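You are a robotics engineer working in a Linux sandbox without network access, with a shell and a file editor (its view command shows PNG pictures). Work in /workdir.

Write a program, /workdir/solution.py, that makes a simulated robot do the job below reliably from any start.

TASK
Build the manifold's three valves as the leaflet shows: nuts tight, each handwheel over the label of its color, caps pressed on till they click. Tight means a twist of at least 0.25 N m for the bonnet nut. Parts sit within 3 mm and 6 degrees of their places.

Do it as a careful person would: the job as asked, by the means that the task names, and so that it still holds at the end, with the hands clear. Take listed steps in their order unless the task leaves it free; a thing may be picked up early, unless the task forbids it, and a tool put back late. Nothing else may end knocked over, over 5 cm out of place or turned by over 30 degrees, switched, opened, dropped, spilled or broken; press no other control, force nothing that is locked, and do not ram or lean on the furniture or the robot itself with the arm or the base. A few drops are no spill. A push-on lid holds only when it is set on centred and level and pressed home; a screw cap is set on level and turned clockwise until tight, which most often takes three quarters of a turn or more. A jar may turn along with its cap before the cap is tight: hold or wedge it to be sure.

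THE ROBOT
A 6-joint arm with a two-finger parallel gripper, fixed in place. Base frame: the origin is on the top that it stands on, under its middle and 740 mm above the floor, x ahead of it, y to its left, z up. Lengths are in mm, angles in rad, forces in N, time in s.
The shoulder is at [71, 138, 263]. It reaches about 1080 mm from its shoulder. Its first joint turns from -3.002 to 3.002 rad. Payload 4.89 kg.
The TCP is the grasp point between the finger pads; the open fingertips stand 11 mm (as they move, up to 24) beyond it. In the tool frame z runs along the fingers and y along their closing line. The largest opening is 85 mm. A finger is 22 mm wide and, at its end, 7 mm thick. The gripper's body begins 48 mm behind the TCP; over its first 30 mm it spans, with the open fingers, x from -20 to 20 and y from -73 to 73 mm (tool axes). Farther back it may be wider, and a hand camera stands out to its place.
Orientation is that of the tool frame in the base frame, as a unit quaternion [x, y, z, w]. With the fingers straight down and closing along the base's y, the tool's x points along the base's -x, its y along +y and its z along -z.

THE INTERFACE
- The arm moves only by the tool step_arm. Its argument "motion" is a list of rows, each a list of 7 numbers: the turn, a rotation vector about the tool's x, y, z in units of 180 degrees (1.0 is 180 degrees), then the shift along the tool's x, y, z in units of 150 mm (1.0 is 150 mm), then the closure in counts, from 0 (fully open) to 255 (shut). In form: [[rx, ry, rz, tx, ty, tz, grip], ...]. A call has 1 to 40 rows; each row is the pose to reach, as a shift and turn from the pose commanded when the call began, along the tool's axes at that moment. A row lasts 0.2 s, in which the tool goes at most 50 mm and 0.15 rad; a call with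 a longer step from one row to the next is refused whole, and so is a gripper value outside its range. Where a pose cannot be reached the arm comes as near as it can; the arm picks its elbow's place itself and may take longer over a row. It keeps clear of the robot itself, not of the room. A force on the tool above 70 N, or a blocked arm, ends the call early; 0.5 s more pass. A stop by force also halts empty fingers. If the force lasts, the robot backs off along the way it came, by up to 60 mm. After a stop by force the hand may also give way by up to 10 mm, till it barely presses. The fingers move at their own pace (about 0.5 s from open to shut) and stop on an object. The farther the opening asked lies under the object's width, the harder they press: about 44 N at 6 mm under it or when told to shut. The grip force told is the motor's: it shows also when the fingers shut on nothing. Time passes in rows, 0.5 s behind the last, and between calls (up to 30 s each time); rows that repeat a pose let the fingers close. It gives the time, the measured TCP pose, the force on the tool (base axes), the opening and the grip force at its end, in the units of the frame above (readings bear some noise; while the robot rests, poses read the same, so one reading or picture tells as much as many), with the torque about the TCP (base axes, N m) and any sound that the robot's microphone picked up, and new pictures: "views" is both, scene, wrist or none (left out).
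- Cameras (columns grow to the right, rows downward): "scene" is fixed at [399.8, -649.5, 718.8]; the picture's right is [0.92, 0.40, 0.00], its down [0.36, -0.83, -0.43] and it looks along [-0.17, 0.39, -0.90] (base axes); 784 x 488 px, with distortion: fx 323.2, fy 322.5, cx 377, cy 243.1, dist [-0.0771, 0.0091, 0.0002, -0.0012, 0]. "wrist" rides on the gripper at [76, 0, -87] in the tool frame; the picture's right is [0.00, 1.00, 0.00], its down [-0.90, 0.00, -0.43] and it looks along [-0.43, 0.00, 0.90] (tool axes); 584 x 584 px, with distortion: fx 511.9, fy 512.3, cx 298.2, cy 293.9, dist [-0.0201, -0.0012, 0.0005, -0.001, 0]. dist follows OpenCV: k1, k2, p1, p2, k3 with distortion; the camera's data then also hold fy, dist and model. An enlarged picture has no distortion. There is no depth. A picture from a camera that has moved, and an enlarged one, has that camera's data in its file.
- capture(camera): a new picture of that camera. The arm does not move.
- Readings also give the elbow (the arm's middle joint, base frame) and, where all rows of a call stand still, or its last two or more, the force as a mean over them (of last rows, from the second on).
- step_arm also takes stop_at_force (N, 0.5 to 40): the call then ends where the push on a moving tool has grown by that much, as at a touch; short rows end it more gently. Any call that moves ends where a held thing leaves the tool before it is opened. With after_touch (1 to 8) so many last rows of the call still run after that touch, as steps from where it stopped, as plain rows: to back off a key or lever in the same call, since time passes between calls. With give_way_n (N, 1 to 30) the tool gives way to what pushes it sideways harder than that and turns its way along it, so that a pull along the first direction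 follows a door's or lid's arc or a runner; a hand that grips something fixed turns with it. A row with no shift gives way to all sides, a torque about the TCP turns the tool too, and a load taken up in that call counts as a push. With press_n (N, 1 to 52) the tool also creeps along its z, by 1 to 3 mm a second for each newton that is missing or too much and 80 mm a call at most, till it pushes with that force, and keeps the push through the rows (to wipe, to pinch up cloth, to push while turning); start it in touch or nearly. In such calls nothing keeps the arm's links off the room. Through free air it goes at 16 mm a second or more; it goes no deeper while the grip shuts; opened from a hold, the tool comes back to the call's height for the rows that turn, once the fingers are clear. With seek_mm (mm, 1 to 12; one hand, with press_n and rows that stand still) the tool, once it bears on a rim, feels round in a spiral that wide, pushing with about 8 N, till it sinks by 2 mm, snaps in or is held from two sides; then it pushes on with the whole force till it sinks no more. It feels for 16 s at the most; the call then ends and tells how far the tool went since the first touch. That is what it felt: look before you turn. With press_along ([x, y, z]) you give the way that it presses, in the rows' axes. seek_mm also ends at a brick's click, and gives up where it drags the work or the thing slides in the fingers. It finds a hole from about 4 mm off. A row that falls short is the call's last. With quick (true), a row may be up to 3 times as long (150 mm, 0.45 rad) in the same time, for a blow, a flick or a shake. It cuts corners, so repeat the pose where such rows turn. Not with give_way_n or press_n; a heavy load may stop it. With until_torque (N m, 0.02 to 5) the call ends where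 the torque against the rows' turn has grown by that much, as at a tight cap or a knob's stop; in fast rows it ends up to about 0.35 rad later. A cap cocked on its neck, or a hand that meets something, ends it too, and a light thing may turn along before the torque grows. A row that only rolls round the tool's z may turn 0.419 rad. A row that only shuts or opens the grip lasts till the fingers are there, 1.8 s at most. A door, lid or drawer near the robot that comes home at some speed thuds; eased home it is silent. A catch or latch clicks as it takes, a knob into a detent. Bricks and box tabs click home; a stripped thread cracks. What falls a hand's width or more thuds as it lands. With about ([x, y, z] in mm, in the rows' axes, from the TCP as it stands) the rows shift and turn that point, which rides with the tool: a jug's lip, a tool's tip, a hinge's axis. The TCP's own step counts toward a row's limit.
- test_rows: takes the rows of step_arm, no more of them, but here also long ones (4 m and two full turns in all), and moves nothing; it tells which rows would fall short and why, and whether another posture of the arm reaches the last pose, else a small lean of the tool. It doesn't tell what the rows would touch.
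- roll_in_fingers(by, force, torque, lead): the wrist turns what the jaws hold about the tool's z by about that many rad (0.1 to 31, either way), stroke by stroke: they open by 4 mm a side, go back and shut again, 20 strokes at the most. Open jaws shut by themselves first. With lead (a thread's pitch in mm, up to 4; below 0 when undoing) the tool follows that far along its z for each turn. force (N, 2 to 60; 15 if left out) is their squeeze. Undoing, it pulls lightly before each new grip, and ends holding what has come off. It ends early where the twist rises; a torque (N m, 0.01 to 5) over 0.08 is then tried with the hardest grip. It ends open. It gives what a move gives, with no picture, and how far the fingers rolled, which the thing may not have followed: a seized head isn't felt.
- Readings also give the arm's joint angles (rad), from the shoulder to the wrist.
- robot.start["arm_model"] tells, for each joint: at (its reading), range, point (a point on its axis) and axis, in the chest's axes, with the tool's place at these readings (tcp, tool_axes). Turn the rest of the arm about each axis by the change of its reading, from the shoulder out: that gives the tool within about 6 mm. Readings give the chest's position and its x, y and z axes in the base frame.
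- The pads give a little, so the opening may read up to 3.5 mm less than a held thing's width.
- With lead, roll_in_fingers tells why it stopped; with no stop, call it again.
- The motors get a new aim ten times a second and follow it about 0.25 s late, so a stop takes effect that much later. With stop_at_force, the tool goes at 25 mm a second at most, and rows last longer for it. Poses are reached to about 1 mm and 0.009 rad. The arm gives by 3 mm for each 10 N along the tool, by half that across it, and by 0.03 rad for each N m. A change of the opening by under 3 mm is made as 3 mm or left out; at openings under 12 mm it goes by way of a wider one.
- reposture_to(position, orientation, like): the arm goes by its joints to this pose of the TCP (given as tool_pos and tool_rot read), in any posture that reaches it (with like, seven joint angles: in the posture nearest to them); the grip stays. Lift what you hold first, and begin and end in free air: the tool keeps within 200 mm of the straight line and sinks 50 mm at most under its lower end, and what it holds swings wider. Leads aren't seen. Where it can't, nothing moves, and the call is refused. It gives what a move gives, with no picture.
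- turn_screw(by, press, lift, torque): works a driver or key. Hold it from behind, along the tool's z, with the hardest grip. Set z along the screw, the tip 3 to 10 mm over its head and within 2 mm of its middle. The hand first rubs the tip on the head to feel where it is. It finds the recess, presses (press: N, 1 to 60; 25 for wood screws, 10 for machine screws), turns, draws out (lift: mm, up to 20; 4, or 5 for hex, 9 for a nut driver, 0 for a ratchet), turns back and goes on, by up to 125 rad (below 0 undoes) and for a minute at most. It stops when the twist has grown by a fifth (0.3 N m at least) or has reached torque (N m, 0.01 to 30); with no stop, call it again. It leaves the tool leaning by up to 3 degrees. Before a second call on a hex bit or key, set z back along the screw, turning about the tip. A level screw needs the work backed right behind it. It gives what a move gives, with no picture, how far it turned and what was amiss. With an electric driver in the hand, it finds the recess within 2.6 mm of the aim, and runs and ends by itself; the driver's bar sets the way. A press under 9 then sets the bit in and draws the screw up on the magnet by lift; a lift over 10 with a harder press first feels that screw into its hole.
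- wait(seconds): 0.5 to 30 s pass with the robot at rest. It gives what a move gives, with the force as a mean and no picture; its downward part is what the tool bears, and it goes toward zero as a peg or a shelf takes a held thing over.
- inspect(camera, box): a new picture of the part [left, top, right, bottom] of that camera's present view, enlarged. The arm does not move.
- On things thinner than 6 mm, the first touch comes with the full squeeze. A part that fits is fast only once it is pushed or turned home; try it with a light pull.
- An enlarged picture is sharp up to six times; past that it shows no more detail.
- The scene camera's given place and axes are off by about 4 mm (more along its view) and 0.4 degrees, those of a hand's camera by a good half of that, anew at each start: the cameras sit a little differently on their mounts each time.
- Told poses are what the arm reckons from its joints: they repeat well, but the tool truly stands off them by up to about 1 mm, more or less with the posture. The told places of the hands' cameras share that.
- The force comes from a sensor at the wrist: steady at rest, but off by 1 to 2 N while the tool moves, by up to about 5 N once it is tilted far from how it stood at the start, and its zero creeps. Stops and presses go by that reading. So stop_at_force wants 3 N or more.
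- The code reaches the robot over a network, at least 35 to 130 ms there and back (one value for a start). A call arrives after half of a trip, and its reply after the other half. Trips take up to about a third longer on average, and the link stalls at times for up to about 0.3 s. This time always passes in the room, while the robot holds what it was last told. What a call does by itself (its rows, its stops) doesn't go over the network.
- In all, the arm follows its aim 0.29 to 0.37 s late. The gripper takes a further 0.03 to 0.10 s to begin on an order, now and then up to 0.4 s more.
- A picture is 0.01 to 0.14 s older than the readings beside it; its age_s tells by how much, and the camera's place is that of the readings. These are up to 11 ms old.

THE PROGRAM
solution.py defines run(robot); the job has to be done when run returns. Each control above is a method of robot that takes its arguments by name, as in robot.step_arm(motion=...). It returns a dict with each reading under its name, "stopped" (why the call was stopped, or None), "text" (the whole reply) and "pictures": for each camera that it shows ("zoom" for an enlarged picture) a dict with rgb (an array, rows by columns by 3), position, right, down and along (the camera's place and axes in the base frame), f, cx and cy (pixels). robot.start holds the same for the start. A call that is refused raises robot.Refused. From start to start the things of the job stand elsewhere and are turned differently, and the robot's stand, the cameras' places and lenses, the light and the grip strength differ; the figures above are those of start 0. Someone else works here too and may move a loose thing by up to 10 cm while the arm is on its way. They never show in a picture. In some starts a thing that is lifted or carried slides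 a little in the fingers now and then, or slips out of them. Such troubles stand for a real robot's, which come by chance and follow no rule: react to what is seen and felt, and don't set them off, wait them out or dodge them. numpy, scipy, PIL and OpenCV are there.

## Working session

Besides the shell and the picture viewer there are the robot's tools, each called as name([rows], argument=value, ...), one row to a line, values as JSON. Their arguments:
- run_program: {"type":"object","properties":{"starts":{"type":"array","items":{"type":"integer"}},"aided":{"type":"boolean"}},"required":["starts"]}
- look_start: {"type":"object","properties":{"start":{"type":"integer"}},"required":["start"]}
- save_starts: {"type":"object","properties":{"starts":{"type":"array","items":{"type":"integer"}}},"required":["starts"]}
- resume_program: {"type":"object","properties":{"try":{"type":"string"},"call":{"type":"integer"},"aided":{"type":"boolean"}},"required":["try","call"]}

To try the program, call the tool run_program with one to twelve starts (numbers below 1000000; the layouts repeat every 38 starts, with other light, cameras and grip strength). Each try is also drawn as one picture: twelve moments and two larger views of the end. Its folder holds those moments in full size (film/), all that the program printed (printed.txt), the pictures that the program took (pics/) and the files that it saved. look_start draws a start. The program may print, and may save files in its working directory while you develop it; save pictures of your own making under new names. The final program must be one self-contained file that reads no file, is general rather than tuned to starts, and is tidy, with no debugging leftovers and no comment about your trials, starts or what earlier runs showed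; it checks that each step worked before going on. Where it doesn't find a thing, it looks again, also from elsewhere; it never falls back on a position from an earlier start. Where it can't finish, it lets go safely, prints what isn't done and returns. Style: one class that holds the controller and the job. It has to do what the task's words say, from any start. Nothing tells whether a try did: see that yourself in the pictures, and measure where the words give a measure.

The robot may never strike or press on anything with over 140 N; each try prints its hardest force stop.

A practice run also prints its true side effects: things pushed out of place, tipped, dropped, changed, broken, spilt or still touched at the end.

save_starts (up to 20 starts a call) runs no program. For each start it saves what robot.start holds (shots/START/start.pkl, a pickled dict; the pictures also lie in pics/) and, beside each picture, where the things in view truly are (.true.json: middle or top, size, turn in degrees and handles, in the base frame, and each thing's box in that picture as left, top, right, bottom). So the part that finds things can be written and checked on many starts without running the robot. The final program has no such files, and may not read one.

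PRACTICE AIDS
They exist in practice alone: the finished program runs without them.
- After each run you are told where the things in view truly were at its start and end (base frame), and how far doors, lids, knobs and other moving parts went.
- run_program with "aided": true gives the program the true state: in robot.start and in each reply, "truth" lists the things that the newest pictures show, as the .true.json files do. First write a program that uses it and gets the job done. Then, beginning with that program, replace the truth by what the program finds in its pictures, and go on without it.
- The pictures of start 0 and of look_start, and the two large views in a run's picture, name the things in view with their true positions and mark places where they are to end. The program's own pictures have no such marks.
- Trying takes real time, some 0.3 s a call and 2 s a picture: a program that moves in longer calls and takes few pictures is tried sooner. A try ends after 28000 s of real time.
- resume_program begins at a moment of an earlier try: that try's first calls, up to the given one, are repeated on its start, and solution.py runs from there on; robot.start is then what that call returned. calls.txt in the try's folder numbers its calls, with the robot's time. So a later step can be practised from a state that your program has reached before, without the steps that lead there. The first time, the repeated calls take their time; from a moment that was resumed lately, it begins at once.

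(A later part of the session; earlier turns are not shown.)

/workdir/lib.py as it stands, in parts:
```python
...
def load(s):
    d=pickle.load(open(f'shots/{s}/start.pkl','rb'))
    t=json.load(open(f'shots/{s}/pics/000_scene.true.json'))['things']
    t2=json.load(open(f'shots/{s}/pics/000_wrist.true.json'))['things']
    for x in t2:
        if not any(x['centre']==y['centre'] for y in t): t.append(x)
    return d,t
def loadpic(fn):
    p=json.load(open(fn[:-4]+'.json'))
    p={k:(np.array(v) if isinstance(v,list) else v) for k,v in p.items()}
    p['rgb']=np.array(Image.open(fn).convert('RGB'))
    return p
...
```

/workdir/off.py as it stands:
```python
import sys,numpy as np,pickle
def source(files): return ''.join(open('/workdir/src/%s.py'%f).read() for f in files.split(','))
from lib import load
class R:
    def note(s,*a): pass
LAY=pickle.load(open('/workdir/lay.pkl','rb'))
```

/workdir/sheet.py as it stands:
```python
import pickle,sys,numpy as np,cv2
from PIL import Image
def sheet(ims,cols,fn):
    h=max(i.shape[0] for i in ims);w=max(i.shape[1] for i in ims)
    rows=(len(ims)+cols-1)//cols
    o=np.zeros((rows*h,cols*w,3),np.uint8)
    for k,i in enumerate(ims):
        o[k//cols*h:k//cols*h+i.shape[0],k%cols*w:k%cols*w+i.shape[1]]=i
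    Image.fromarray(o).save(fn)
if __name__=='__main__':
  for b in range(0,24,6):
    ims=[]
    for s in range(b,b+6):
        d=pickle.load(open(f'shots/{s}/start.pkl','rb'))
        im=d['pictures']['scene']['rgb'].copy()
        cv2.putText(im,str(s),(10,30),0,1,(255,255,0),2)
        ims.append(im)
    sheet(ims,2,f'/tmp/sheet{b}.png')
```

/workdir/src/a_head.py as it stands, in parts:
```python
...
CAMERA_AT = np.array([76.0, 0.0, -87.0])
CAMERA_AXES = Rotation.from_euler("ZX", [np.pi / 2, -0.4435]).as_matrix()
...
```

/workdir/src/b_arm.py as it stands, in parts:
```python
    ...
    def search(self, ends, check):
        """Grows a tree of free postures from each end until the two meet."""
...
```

run_program(starts=[6,10,14,17,18,21,23,26], aided=true)

```text
start 6: the program ran to its end; ended at 77 s after 57 calls; force stops 0; side effects: none; picture: runs/015_start6/film.png
truly, at the start (base frame, mm): valve cartridge middle [192.0, -925.0, 32.0], turned -36.0 degrees; chrome cover middle [-4.0, -324.0, 11.0], turned 22.0 degrees; blue handwheel middle [12.0, -568.0, 8.0], turned 44.0 degrees; valve cartridge middle [106.0, -648.0, 32.0], turned 100.0 degrees; chrome cover middle [213.0, -292.0, 11.0], turned -163.0 degrees; red handwheel middle [-218.0, -534.0, 8.0], turned 53.0 degrees; valve cartridge middle [348.0, -865.0, 32.0], turned -32.0 degrees; chrome cover middle [-74.0, -425.0, 11.0], turned -174.0 degrees; green handwheel middle [-169.0, -447.0, 8.0], turned 59.0 degrees; bonnet nut middle [306.0, -381.0, 8.0], turned -12.0 degrees; stem cap middle [68.0, -309.0, 8.0], turned 91.0 degrees; bonnet nut middle [417.0, -553.0, 8.0], turned 171.0 degrees; stem cap middle [437.0, -626.0, 8.0], turned 105.0 degrees; bonnet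 nut middle [284.0, -542.0, 8.0], turned 58.0 degrees; stem cap middle [187.0, -465.0, 8.0], turned 147.0 degrees
truly, at the end (base frame, mm): valve cartridge middle [192.0, -925.0, 32.0], turned -36.0 degrees; chrome cover middle [-4.0, -324.0, 11.0], turned 22.0 degrees; blue handwheel middle [12.0, -568.0, 8.0], turned 44.0 degrees; valve cartridge middle [106.0, -648.0, 32.0], turned 100.0 degrees; chrome cover middle [213.0, -292.0, 11.0], turned -163.0 degrees; red handwheel middle [-218.0, -534.0, 8.0], turned 53.0 degrees; valve cartridge middle [348.0, -865.0, 32.0], turned -32.0 degrees; chrome cover middle [-74.0, -425.0, 11.0], turned -174.0 degrees; green handwheel middle [-169.0, -447.0, 8.0], turned 59.0 degrees; bonnet nut middle [306.0, -381.0, 8.0], turned -12.0 degrees; bonnet nut middle [417.0, -553.0, 8.0], turned 171.0 degrees; stem cap middle [437.0, -626.0, 8.0], turned 105.0 degrees; bonnet nut middle [284.0, -542.0, 8.0], turned 58.0 degrees; stem cap middle [187.0, -465.0, 8.0], turned 147.0 degrees; leaflet middle [-27.0, -749.0, 133.0], turned 133.0 degrees; cartridge holder middle [247.0, -728.0, 9.0], turned 135.0 degrees
parts 15

start 10: the program ran to its end; ended at 69 s after 56 calls; force stops 0; side effects: none; picture: runs/015_start10/film.png
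truly, at the start (base frame, mm): valve cartridge middle [370.0, 914.0, 32.0], turned -105.0 degrees; chrome cover middle [125.0, 372.0, 11.0], turned -168.0 degrees; blue handwheel middle [552.0, 282.0, 8.0], turned 45.0 degrees; valve cartridge middle [173.0, 746.0, 32.0], turned -44.0 degrees; chrome cover middle [90.0, 531.0, 11.0], turned 87.0 degrees; red handwheel middle [409.0, 534.0, 8.0], turned 155.0 degrees; valve cartridge middle [442.0, 647.0, 32.0], turned -171.0 degrees; chrome cover middle [413.0, 355.0, 11.0], turned -108.0 degrees; green handwheel middle [294.0, 277.0, 8.0], turned -25.0 degrees; bonnet nut middle [107.0, 718.0, 8.0], turned 68.0 degrees; stem cap middle [151.0, 802.0, 8.0], turned -161.0 degrees; bonnet nut middle [430.0, 933.0, 8.0], turned -146.0 degrees; stem cap middle [251.0, 346.0, 8.0], turned 26.0 degrees; bonnet nut middle [387.0, 648.0, 8.0], turned 95.0 degrees; stem cap middle [398.0, 728.0, 8.0], turned 127.0 degrees; leaflet middle [569.0, 575.0, 133.0], turned -90.0 degrees
truly, at the end (base frame, mm): valve cartridge middle [370.0, 914.0, 32.0], turned -105.0 degrees; chrome cover middle [125.0, 372.0, 11.0], turned -168.0 degrees; blue handwheel middle [552.0, 282.0, 8.0], turned 45.0 degrees; valve cartridge middle [173.0, 746.0, 32.0], turned -44.0 degrees; chrome cover middle [90.0, 531.0, 11.0], turned 87.0 degrees; red handwheel middle [409.0, 534.0, 8.0], turned 155.0 degrees; valve cartridge middle [442.0, 647.0, 32.0], turned -171.0 degrees; chrome cover middle [413.0, 355.0, 11.0], turned -108.0 degrees; bonnet nut middle [107.0, 718.0, 8.0], turned 68.0 degrees; stem cap middle [151.0, 802.0, 8.0], turned -161.0 degrees; bonnet nut middle [430.0, 933.0, 8.0], turned -146.0 degrees; stem cap middle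 [251.0, 346.0, 8.0], turned 26.0 degrees; bonnet nut middle [387.0, 648.0, 8.0], turned 95.0 degrees; stem cap middle [398.0, 728.0, 8.0], turned 127.0 degrees; leaflet middle [569.0, 575.0, 133.0], turned -90.0 degrees; cartridge holder middle [340.0, 790.0, 9.0], turned -90.0 degrees
parts 15

start 14: the program ran to its end; ended at 70 s after 56 calls; force stops 0; side effects: none; picture: runs/015_start14/film.png
truly, at the start (base frame, mm): valve cartridge middle [565.0, -439.0, 32.0], turned 176.0 degrees; chrome cover middle [407.0, -422.0, 11.0], turned -164.0 degrees; blue handwheel middle [166.0, -298.0, 8.0], turned 169.0 degrees; valve cartridge middle [848.0, -380.0, 32.0], turned 27.0 degrees; chrome cover middle [344.0, -128.0, 11.0], turned -97.0 degrees; red handwheel middle [144.0, -540.0, 8.0], turned 75.0 degrees; valve cartridge middle [603.0, -62.0, 32.0], turned 15.0 degrees; chrome cover middle [197.0, -447.0, 11.0], turned -102.0 degrees; green handwheel middle [255.0, -365.0, 8.0], turned 12.0 degrees; bonnet nut middle [758.0, -479.0, 8.0], turned 109.0 degrees; stem cap middle [487.0, -421.0, 8.0], turned -76.0 degrees; bonnet nut middle [884.0, -293.0, 8.0], turned -139.0 degrees; stem cap middle [243.0, -286.0, 8.0], turned -32.0 degrees; bonnet nut middle [665.0, -126.0, 8.0], turned -76.0 degrees; stem cap middle [324.0, -401.0, 8.0], turned 47.0 degrees; leaflet middle [475.0, -569.0, 133.0], turned 180.0 degrees
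truly, at the end (base frame, mm): valve cartridge middle [565.0, -439.0, 32.0], turned 176.0 degrees; chrome cover middle [407.0, -422.0, 11.0], turned -164.0 degrees; blue handwheel middle [166.0, -298.0, 8.0], turned 169.0 degrees; valve cartridge middle [848.0, -380.0, 32.0], turned 27.0 degrees; chrome cover middle [344.0, -128.0, 11.0], turned -97.0 degrees; red handwheel middle [144.0, -540.0, 8.0], turned 75.0 degrees; chrome cover middle [197.0, -447.0, 11.0], turned -102.0 degrees; green handwheel middle [255.0, -365.0, 8.0], turned 12.0 degrees; bonnet nut middle [758.0, -479.0, 8.0], turned 109.0 degrees; stem cap middle [487.0, -421.0, 8.0], turned -76.0 degrees; bonnet nut middle [884.0, -293.0, 8.0], turned -139.0 degrees; stem cap middle [243.0, -286.0, 8.0], turned -32.0 degrees; bonnet nut middle [665.0, -126.0, 8.0], turned -76.0 degrees; stem cap middle [324.0, -401.0, 8.0], turned 47.0 degrees; leaflet middle [475.0, -569.0, 133.0], turned 180.0 degrees; cartridge holder middle [690.0, -340.0, 9.0], turned 180.0 degrees
parts 15

start 17: the program ran to its end; ended at 68 s after 56 calls; force stops 0; side effects: none; picture: runs/015_start17/film.png
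truly, at the start (base frame, mm): valve cartridge middle [119.0, -652.0, 32.0], turned 80.0 degrees; chrome cover middle [-193.0, -497.0, 11.0], turned 10.0 degrees; blue handwheel middle [229.0, -347.0, 8.0], turned -119.0 degrees; valve cartridge middle [366.0, -471.0, 32.0], turned -113.0 degrees; chrome cover middle [-229.0, -409.0, 11.0], turned -27.0 degrees; red handwheel middle [-98.0, -404.0, 8.0], turned 141.0 degrees; valve cartridge middle [420.0, -503.0, 32.0], turned 4.0 degrees; chrome cover middle [85.0, -251.0, 11.0], turned -104.0 degrees; green handwheel middle [-23.0, -281.0, 8.0], turned 22.0 degrees; bonnet nut middle [295.0, -456.0, 8.0], turned 150.0 degrees; stem cap middle [159.0, -706.0, 8.0], turned 10.0 degrees; bonnet nut middle [434.0, -816.0, 8.0], turned -125.0 degrees; stem cap middle [87.0, -547.0, 8.0], turned -100.0 degrees; bonnet nut middle [381.0, -701.0, 8.0], turned -179.0 degrees; stem cap middle [71.0, -604.0, 8.0], turned 126.0 degrees
truly, at the end (base frame, mm): valve cartridge middle [119.0, -652.0, 32.0], turned 80.0 degrees; chrome cover middle [-193.0, -497.0, 11.0], turned 10.0 degrees; blue handwheel middle [229.0, -347.0, 8.0], turned -119.0 degrees; valve cartridge middle [366.0, -471.0, 32.0], turned -113.0 degrees; chrome cover middle [-229.0, -409.0, 11.0], turned -27.0 degrees; red handwheel middle [-98.0, -404.0, 8.0], turned 141.0 degrees; valve cartridge middle [420.0, -503.0, 32.0], turned 4.0 degrees; chrome cover middle [85.0, -251.0, 11.0], turned -104.0 degrees; bonnet nut middle [295.0, -456.0, 8.0], turned 150.0 degrees; stem cap middle [159.0, -706.0, 8.0], turned 10.0 degrees; bonnet nut middle [434.0, -816.0, 8.0], turned -125.0 degrees; stem cap middle [87.0, -547.0, 8.0], turned -100.0 degrees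; bonnet nut middle [381.0, -701.0, 8.0], turned -179.0 degrees; stem cap middle [71.0, -604.0, 8.0], turned 126.0 degrees; leaflet middle [-31.0, -703.0, 133.0], turned 135.0 degrees; cartridge holder middle [283.0, -693.0, 9.0], turned 135.0 degrees
parts 15

start 18: the program ran to its end; ended at 120 s after 58 calls; force stops 0; side effects: none; picture: runs/015_start18/film.png
truly, at the start (base frame, mm): valve cartridge middle [133.0, -822.0, 32.0], turned -116.0 degrees; chrome cover middle [200.0, -294.0, 11.0], turned -175.0 degrees; blue handwheel middle [71.0, -260.0, 8.0], turned 67.0 degrees; valve cartridge middle [236.0, -782.0, 32.0], turned -171.0 degrees; chrome cover middle [-109.0, -470.0, 11.0], turned 133.0 degrees; red handwheel middle [-278.0, -429.0, 8.0], turned -154.0 degrees; valve cartridge middle [184.0, -858.0, 32.0], turned -82.0 degrees; chrome cover middle [-55.0, -531.0, 11.0], turned -123.0 degrees; green handwheel middle [-89.0, -331.0, 8.0], turned 94.0 degrees; bonnet nut middle [33.0, -631.0, 8.0], turned -72.0 degrees; stem cap middle [317.0, -471.0, 8.0], turned 72.0 degrees; bonnet nut middle [207.0, -473.0, 8.0], turned 40.0 degrees; stem cap middle [121.0, -701.0, 8.0], turned 15.0 degrees; bonnet nut middle [360.0, -534.0, 8.0], turned -69.0 degrees; stem cap middle [140.0, -324.0, 8.0], turned 160.0 degrees
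truly, at the end (base frame, mm): valve cartridge middle [133.0, -822.0, 32.0], turned -116.0 degrees; chrome cover middle [200.0, -294.0, 11.0], turned -175.0 degrees; blue handwheel middle [71.0, -260.0, 8.0], turned 67.0 degrees; valve cartridge middle [236.0, -782.0, 32.0], turned -171.0 degrees; chrome cover middle [-109.0, -470.0, 11.0], turned 133.0 degrees; red handwheel middle [-278.0, -429.0, 8.0], turned -154.0 degrees; valve cartridge middle [184.0, -858.0, 32.0], turned -82.0 degrees; chrome cover middle [-55.0, -531.0, 11.0], turned -123.0 degrees; green handwheel middle [-89.0, -331.0, 8.0], turned 94.0 degrees; bonnet nut middle [33.0, -631.0, 8.0], turned -72.0 degrees; stem cap middle [317.0, -471.0, 8.0], turned 72.0 degrees; bonnet nut middle [207.0, -473.0, 8.0], turned 40.0 degrees; stem cap middle [121.0, -701.0, 8.0], turned 15.0 degrees; bonnet nut middle [360.0, -534.0, 8.0], turned -69.0 degrees; stem cap middle [140.0, -324.0, 8.0], turned 160.0 degrees; leaflet middle [-101.0, -703.0, 133.0], turned 135.0 degrees
parts 15

start 21: the program ran to its end; ended at 121 s after 59 calls; force stops 0; side effects: none; picture: runs/015_start21/film.png
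truly, at the start (base frame, mm): valve cartridge middle [196.0, -357.0, 32.0], turned 60.0 degrees; chrome cover middle [13.0, -256.0, 11.0], turned -74.0 degrees; blue handwheel middle [-308.0, -466.0, 8.0], turned 97.0 degrees; valve cartridge middle [325.0, -440.0, 32.0], turned -49.0 degrees; chrome cover middle [-39.0, -332.0, 11.0], turned -64.0 degrees; red handwheel middle [-217.0, -397.0, 8.0], turned 138.0 degrees; valve cartridge middle [173.0, -682.0, 32.0], turned -23.0 degrees; chrome cover middle [-103.0, -397.0, 11.0], turned -47.0 degrees; green handwheel middle [-134.0, -301.0, 8.0], turned 143.0 degrees; bonnet nut middle [405.0, -706.0, 8.0], turned 150.0 degrees; stem cap middle [222.0, -397.0, 8.0], turned -27.0 degrees; bonnet nut middle [2.0, -594.0, 8.0], turned -50.0 degrees; stem cap middle [364.0, -657.0, 8.0], turned -46.0 degrees; bonnet nut middle [310.0, -828.0, 8.0], turned -13.0 degrees; stem cap middle [-29.0, -549.0, 8.0], turned 64.0 degrees; cartridge holder middle [212.0, -693.0, 9.0], turned 135.0 degrees
truly, at the end (base frame, mm): valve cartridge middle [196.0, -357.0, 32.0], turned 60.0 degrees; blue handwheel middle [-308.0, -466.0, 8.0], turned 97.0 degrees; valve cartridge middle [325.0, -440.0, 32.0], turned -49.0 degrees; chrome cover middle [-39.0, -332.0, 11.0], turned -64.0 degrees; red handwheel middle [-217.0, -397.0, 8.0], turned 138.0 degrees; valve cartridge middle [173.0, -682.0, 32.0], turned -23.0 degrees; chrome cover middle [-103.0, -397.0, 11.0], turned -47.0 degrees; green handwheel middle [-134.0, -301.0, 8.0], turned 143.0 degrees; bonnet nut middle [405.0, -706.0, 8.0], turned 150.0 degrees; stem cap middle [222.0, -397.0, 8.0], turned -27.0 degrees; bonnet nut middle [2.0, -594.0, 8.0], turned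 -50.0 degrees; stem cap middle [364.0, -657.0, 8.0], turned -46.0 degrees; bonnet nut middle [310.0, -828.0, 8.0], turned -13.0 degrees; stem cap middle [-29.0, -549.0, 8.0], turned 64.0 degrees; leaflet middle [-99.0, -700.0, 133.0], turned 135.0 degrees; cartridge holder middle [212.0, -693.0, 9.0], turned 135.0 degrees
parts 15

start 23: the program ran to its end; ended at 70 s after 56 calls; force stops 0; side effects: none; picture: runs/015_start23/film.png
truly, at the start (base frame, mm): valve cartridge middle [343.0, -378.0, 32.0], turned 31.0 degrees; chrome cover middle [219.0, -285.0, 11.0], turned 140.0 degrees; blue handwheel middle [312.0, -198.0, 8.0], turned 28.0 degrees; valve cartridge middle [431.0, -146.0, 32.0], turned -102.0 degrees; chrome cover middle [326.0, -103.0, 11.0], turned -114.0 degrees; red handwheel middle [410.0, -393.0, 8.0], turned 87.0 degrees; valve cartridge middle [676.0, -499.0, 32.0], turned 112.0 degrees; chrome cover middle [184.0, -206.0, 11.0], turned 179.0 degrees; green handwheel middle [178.0, -370.0, 8.0], turned 85.0 degrees; bonnet nut middle [755.0, -329.0, 8.0], turned -50.0 degrees; stem cap middle [493.0, -101.0, 8.0], turned 16.0 degrees; bonnet nut middle [571.0, -135.0, 8.0], turned -48.0 degrees; stem cap middle [381.0, -220.0, 8.0], turned 177.0 degrees; bonnet nut middle [567.0, -394.0, 8.0], turned 152.0 degrees; stem cap middle [245.0, -152.0, 8.0], turned -104.0 degrees
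truly, at the end (base frame, mm): valve cartridge middle [343.0, -378.0, 32.0], turned 31.0 degrees; chrome cover middle [219.0, -285.0, 11.0], turned 140.0 degrees; blue handwheel middle [312.0, -198.0, 8.0], turned 28.0 degrees; valve cartridge middle [431.0, -146.0, 32.0], turned -102.0 degrees; chrome cover middle [326.0, -103.0, 11.0], turned -114.0 degrees; red handwheel middle [410.0, -393.0, 8.0], turned 87.0 degrees; valve cartridge middle [676.0, -499.0, 32.0], turned 112.0 degrees; chrome cover middle [184.0, -206.0, 11.0], turned 179.0 degrees; green handwheel middle [178.0, -370.0, 8.0], turned 85.0 degrees; bonnet nut middle [755.0, -329.0, 8.0], turned -50.0 degrees; stem cap middle [493.0, -101.0, 8.0], turned 16.0 degrees; bonnet nut middle [571.0, -135.0, 8.0], turned -48.0 degrees; stem cap middle [381.0, -220.0, 8.0], turned 177.0 degrees; bonnet nut middle [567.0, -394.0, 8.0], turned 152.0 degrees; leaflet middle [407.0, -550.0, 133.0], turned -177.0 degrees; cartridge holder middle [640.0, -340.0, 9.0], turned 180.0 degrees
parts 15

start 26: the program ran to its end; ended at 71 s after 56 calls; force stops 0; side effects: none; picture: runs/015_start26/film.png
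truly, at the start (base frame, mm): valve cartridge middle [419.0, -90.0, 32.0], turned -29.0 degrees; chrome cover middle [184.0, -73.0, 11.0], turned -132.0 degrees; blue handwheel middle [81.0, -384.0, 8.0], turned 116.0 degrees; valve cartridge middle [464.0, -39.0, 32.0], turned -50.0 degrees; chrome cover middle [434.0, -315.0, 11.0], turned 120.0 degrees; red handwheel middle [179.0, -291.0, 8.0], turned 22.0 degrees; valve cartridge middle [423.0, 16.0, 32.0], turned -59.0 degrees; chrome cover middle [296.0, -309.0, 11.0], turned -178.0 degrees; green handwheel middle [319.0, 12.0, 8.0], turned -137.0 degrees; bonnet nut middle [742.0, -176.0, 8.0], turned -103.0 degrees; stem cap middle [682.0, -62.0, 8.0], turned 162.0 degrees; bonnet nut middle [588.0, 7.0, 8.0], turned 64.0 degrees; bonnet nut middle [652.0, -192.0, 8.0], turned 109.0 degrees; stem cap middle [167.0, -181.0, 8.0], turned -82.0 degrees
truly, at the end (base frame, mm): valve cartridge middle [419.0, -90.0, 32.0], turned -29.0 degrees; chrome cover middle [184.0, -73.0, 11.0], turned -132.0 degrees; valve cartridge middle [464.0, -39.0, 32.0], turned -50.0 degrees; chrome cover middle [434.0, -315.0, 11.0], turned 120.0 degrees; red handwheel middle [179.0, -291.0, 8.0], turned 22.0 degrees; valve cartridge middle [423.0, 16.0, 32.0], turned -59.0 degrees; chrome cover middle [296.0, -309.0, 11.0], turned -178.0 degrees; green handwheel middle [319.0, 12.0, 8.0], turned -137.0 degrees; bonnet nut middle [742.0, -176.0, 8.0], turned -103.0 degrees; stem cap middle [682.0, -62.0, 8.0], turned 162.0 degrees; bonnet nut middle [588.0, 7.0, 8.0], turned 64.0 degrees; stem cap middle [367.0, -317.0, 8.0], turned -116.0 degrees; bonnet nut middle [652.0, -192.0, 8.0], turned 109.0 degrees; stem cap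 middle [167.0, -181.0, 8.0], turned -82.0 degrees; leaflet middle [375.0, -469.0, 133.0], turned 180.0 degrees; cartridge holder middle [590.0, -240.0, 9.0], turned 180.0 degrees
parts 15
```

```bash
cd /workdir; for d in runs/015*; do echo $d; grep -h '^# frame\|False' $d/log.txt | cut -c1-150; grep -c calib $d/log.txt; grep -h 'short\|out of reach\|stopped' $d/log.txt | cut -c1-220; done
```

```text
runs/015_start10
# frame [298.95, 575.55] -90.0 ['blue', 'red', 'green']
9
runs/015_start14
# frame [476.23, -296.31] 179.86 ['blue', 'red', 'green']
9
runs/015_start17
# frame [158.66, -514.27] 135.11 ['blue', 'red', 'green']
9
runs/015_start18
# frame [89.75, -513.28] 135.29 ['blue', 'red', 'green']
# survey 320 190 False [-1.46, 395.56, 324.95, -0.66, -0.46, -0.52]
9
runs/015_start21
# frame [88.3, -510.82] 135.0 ['blue', 'red', 'green']
# survey 320 190 False [-1.6, 426.59, 328.36, -0.7, -0.38, -0.41]
9
runs/015_start23
# frame [426.46, -303.5] -179.82 ['blue', 'red', 'green']
9
runs/015_start26
# frame [377.13, -196.89] 179.92 ['blue', 'red', 'green']
9
runs/015_start6
# frame [120.68, -547.36] 135.15 ['blue', 'red', 'green']
9
```

```bash
cd /workdir; cat >> off.py <<'E'
import json,re,glob,ast,os
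from lib import loadpic
def events(d):
    """log lines joined with pictures: list of dict(kind, notes, pos, pic, truth)"""
    pics=sorted(glob.glob(d+'/pics/*.png')); pics=[p for p in pics if not os.path.basename(p).startswith('000_')]
    tr={}
    if os.path.exists(d+'/truth.pkl'):
        with open(d+'/truth.pkl','rb') as f:
            while True:
                try: i,t=pickle.load(f); tr[i]=t
                except EOFError: break
    out=[]; notes=[]; pos=None; width=None
    for l in open(d+'/log.txt'):
        if l[0]=='#': notes.append(l[2:].strip()); continue
        i=int(l.split()[0])
        m=re.search(r'\} [\d.]+ (\[.*?\]) \[.*?\] \[.*?\] ([\d.]+)',l)
        if m: pos=np.array(ast.literal_eval(m.group(1))); width=float(m.group(2))
        if 'inspect' in l or "'views'" in l or 'capture' in l:
            if not pics: break
            out.append(dict(i=i,notes=notes,pos=pos,width=width,fn=pics.pop(0),truth=tr.get(i))); notes=[]
    return out
E
python3 - <<'E'
from off import *
exec(source('a_head'))
from sheet import sheet
ims=[]
for s in (6,10,17,26):
    ev=[e for e in events(f'runs/015_start{s}') if 'zoom' in e['fn']]
    print(s)
    for e in ev:
        p=loadpic(e['fn']); A=Rotation.from_matrix(np.stack([p[k] for k in('right','down','along')],-1)).as_matrix()
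        q=ast.literal_eval(e['notes'][-1].split('True ')[1]); Rt=Rotation.from_quat(q).as_matrix(); Rc=A@CAMERA_AXES.T
        print('  ',e['notes'][-1][:46],(Rc.T@(p['position']-e['pos'])).round(1),(p['position']-Rc@CAMERA_AT-e['pos']).round(1),Rotation.from_matrix(Rt.T@Rc).as_rotvec().round(4))
    ims+=[cv2.resize(loadpic(e['fn'])['rgb'],(260,260),interpolation=cv2.INTER_AREA) for e in ev[:6]]
sheet(ims,6,'/tmp/s.png'); print(p['rgb'].shape)
E
```

```text
6
   calib [120.68, -547.36, 84.0] 200 -1.6 True [0 [ 75.2   0.6 -86.5] [ 0.9  0.5 -0.5] [ 0.0004 -0.0022  0.0014]
   calib [120.68, -547.36, 84.0] 200 1.55 True [0 [ 76.1  -0.8 -86.7] [ 0.2  0.8 -0.3] [-0.0011 -0.0022  0.0009]
   calib [120.68, -547.36, 84.0] 120 1.55 True [0 [ 76.1  -0.5 -86.9] [ 0.1  0.5 -0.1] [ 0.0002 -0.0023  0.0012]
   calib [120.68, -547.36, 84.0] 120 0 True [0.75 [ 76.2   0.5 -86.6] [ 0.5  0.1 -0.4] [-0.0007 -0.0002  0.0016]
   calib [120.68, -547.36, 84.0] 120 -1.6 True [0 [ 75.    0.7 -86.7] [ 1.1  0.5 -0.3] [ 0.0001 -0.0016  0.0005]
   calib [186.61, -612.95, 84.0] 120 -1.6 True [- [ 74.9   0.5 -86.7] [ 1.1  0.5 -0.3] [-0.0005 -0.002   0.0014]
   calib [186.61, -612.95, 84.0] 120 1.55 True [1 [ 76.3  -1.  -86.7] [ 0.3  1.  -0.3] [-0.0006 -0.0016  0.0012]
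   calib [54.75, -481.77, 84.0] 120 1.55 True [0. [ 76.2  -0.7 -86.7] [ 0.3  0.7 -0.3] [-0.0002 -0.0027  0.0017]
   calib [54.75, -481.77, 84.0] 120 -1.6 True [0. [ 75.4   0.5 -86.5] [ 0.7  0.3 -0.5] [ 0.0017 -0.0019  0.0008]
10
   calib [298.95, 575.55, 84.0] 200 -1.6 True [0. [ 74.7   0.4 -86.6] [-1.3  0.4 -0.4] [ 0.0008 -0.0033  0.0015]
   calib [298.95, 575.55, 84.0] 200 1.55 True [0. [ 76.9  -0.7 -86.2] [-1.1 -0.1 -0.8] [ 0.0006 -0.0004 -0.0016]
   calib [298.95, 575.55, 84.0] 120 1.55 True [0. [ 76.4  -0.6 -86.4] [-0.7 -0.3 -0.6] [ 0.0002 -0.0005 -0.0011]
   calib [298.95, 575.55, 84.0] 120 0 True [-0.46 [ 76.3   0.9 -86.6] [-0.9  0.3 -0.4] [-0.001  -0.0008 -0.001 ]
   calib [298.95, 575.55, 84.0] 120 -1.6 True [0. [ 74.5   0.4 -86.7] [-1.5  0.5 -0.3] [-0.0016 -0.0011 -0.0012]
   calib [298.95, 668.55, 84.0] 120 -1.6 True [0. [ 74.5   0.4 -86.5] [-1.5  0.4 -0.4] [-0.0018 -0.0021  0.0001]
   calib [298.95, 668.55, 84.0] 120 1.55 True [0. [ 76.6  -0.3 -86.3] [-0.6  0.  -0.7] [ 0.0008 -0.0016  0.0006]
   calib [298.95, 482.55, 84.0] 120 1.55 True [0. [ 76.7  -0.4 -86.4] [-0.8  0.1 -0.6] [ 0.0015 -0.0023 -0.001 ]
   calib [298.95, 482.55, 84.0] 120 -1.6 True [0. [ 74.4   0.5 -86.3] [-1.6  0.6 -0.7] [-0.0013 -0.0019 -0.0006]
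17
   calib [158.66, -514.27, 84.0] 200 -1.6 True [0 [ 74.8  -1.2 -86.5] [ 1.2 -1.2 -0.5] [ 0.0006 -0.0025 -0.0001]
   calib [158.66, -514.27, 84.0] 200 1.55 True [1 [ 76.6   0.9 -86.4] [ 0.5 -0.9 -0.6] [-0.0015 -0.0005  0.0002]
   calib [158.66, -514.27, 84.0] 120 1.55 True [1 [ 76.4   1.  -86.4] [ 0.4 -1.  -0.6] [-0.0027  0.     -0.0008]
   calib [158.66, -514.27, 84.0] 120 0 True [0.73 [ 74.4   0.7 -86.4] [ 0.6 -1.6 -0.6] [ 0.     -0.0023  0.0012]
   calib [158.66, -514.27, 84.0] 120 -1.6 True [0 [ 74.7  -0.9 -86.4] [ 1.3 -0.9 -0.6] [ 0.0003 -0.0029  0.0004]
   calib [224.55, -579.9, 84.0] 120 -1.6 True [-0 [ 75.1  -1.4 -86.5] [ 1.  -1.3 -0.5] [ 0.0014 -0.0008 -0.0013]
   calib [224.55, -579.9, 84.0] 120 1.55 True [0. [ 76.    1.  -86.4] [ 0.1 -1.  -0.6] [-0.0004 -0.0008  0.    ]
   calib [92.78, -448.63, 84.0] 120 1.55 True [0. [ 76.5   1.  -86.2] [ 0.3 -1.1 -0.8] [-0.0017  0.      0.0003]
   calib [92.78, -448.63, 84.0] 120 -1.6 True [0. [ 74.6  -0.8 -86.4] [ 1.2 -1.1 -0.6] [ 0.0015 -0.0023 -0.0002]
26
   calib [377.13, -196.89, 84.0] 200 -1.6 True [- [ 74.8   0.4 -86.6] [ 0.7  1.  -0.4] [ 0.0004 -0.0017 -0.0009]
   calib [377.13, -196.89, 84.0] 200 1.55 True [0 [ 76.4  -0.3 -86.6] [ 0.1  0.5 -0.4] [ 0.0003 -0.0009 -0.0004]
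   calib [377.13, -196.89, 84.0] 120 1.55 True [0 [ 76.6  -0.5 -86.7] [ 0.2  0.8 -0.3] [ 0.0002 -0.001   0.0017]
   calib [377.13, -196.89, 84.0] 120 0 True [0.44 [ 76.    0.9 -86.6] [ 0.7  0.5 -0.4] [-0.001  -0.0014 -0.0006]
   calib [377.13, -196.89, 84.0] 120 -1.6 True [- [ 74.3   0.5 -86.7] [ 1.   1.5 -0.3] [ 0.0004 -0.0015  0.0003]
   calib [470.13, -197.02, 84.0] 120 -1.6 True [- [ 74.7   0.1 -86.5] [ 0.7  1.1 -0.5] [ 0.0007 -0.0021 -0.0009]
   calib [470.13, -197.02, 84.0] 120 1.55 True [0 [ 76.8  -0.4 -86.6] [ 0.2  0.8 -0.4] [ 0.0003 -0.0022 -0.0014]
   calib [284.13, -196.75, 84.0] 120 1.55 True [0 [ 76.1  -0.5 -86.3] [-0.1  0.5 -0.7] [-0.0002 -0.0003  0.0007]
   calib [284.13, -196.75, 84.0] 120 -1.6 True [- [ 74.7   0.4 -86.4] [ 1.1  0.9 -0.6] [-0.0005 -0.0014 -0.0003]
(584, 584, 3)
```

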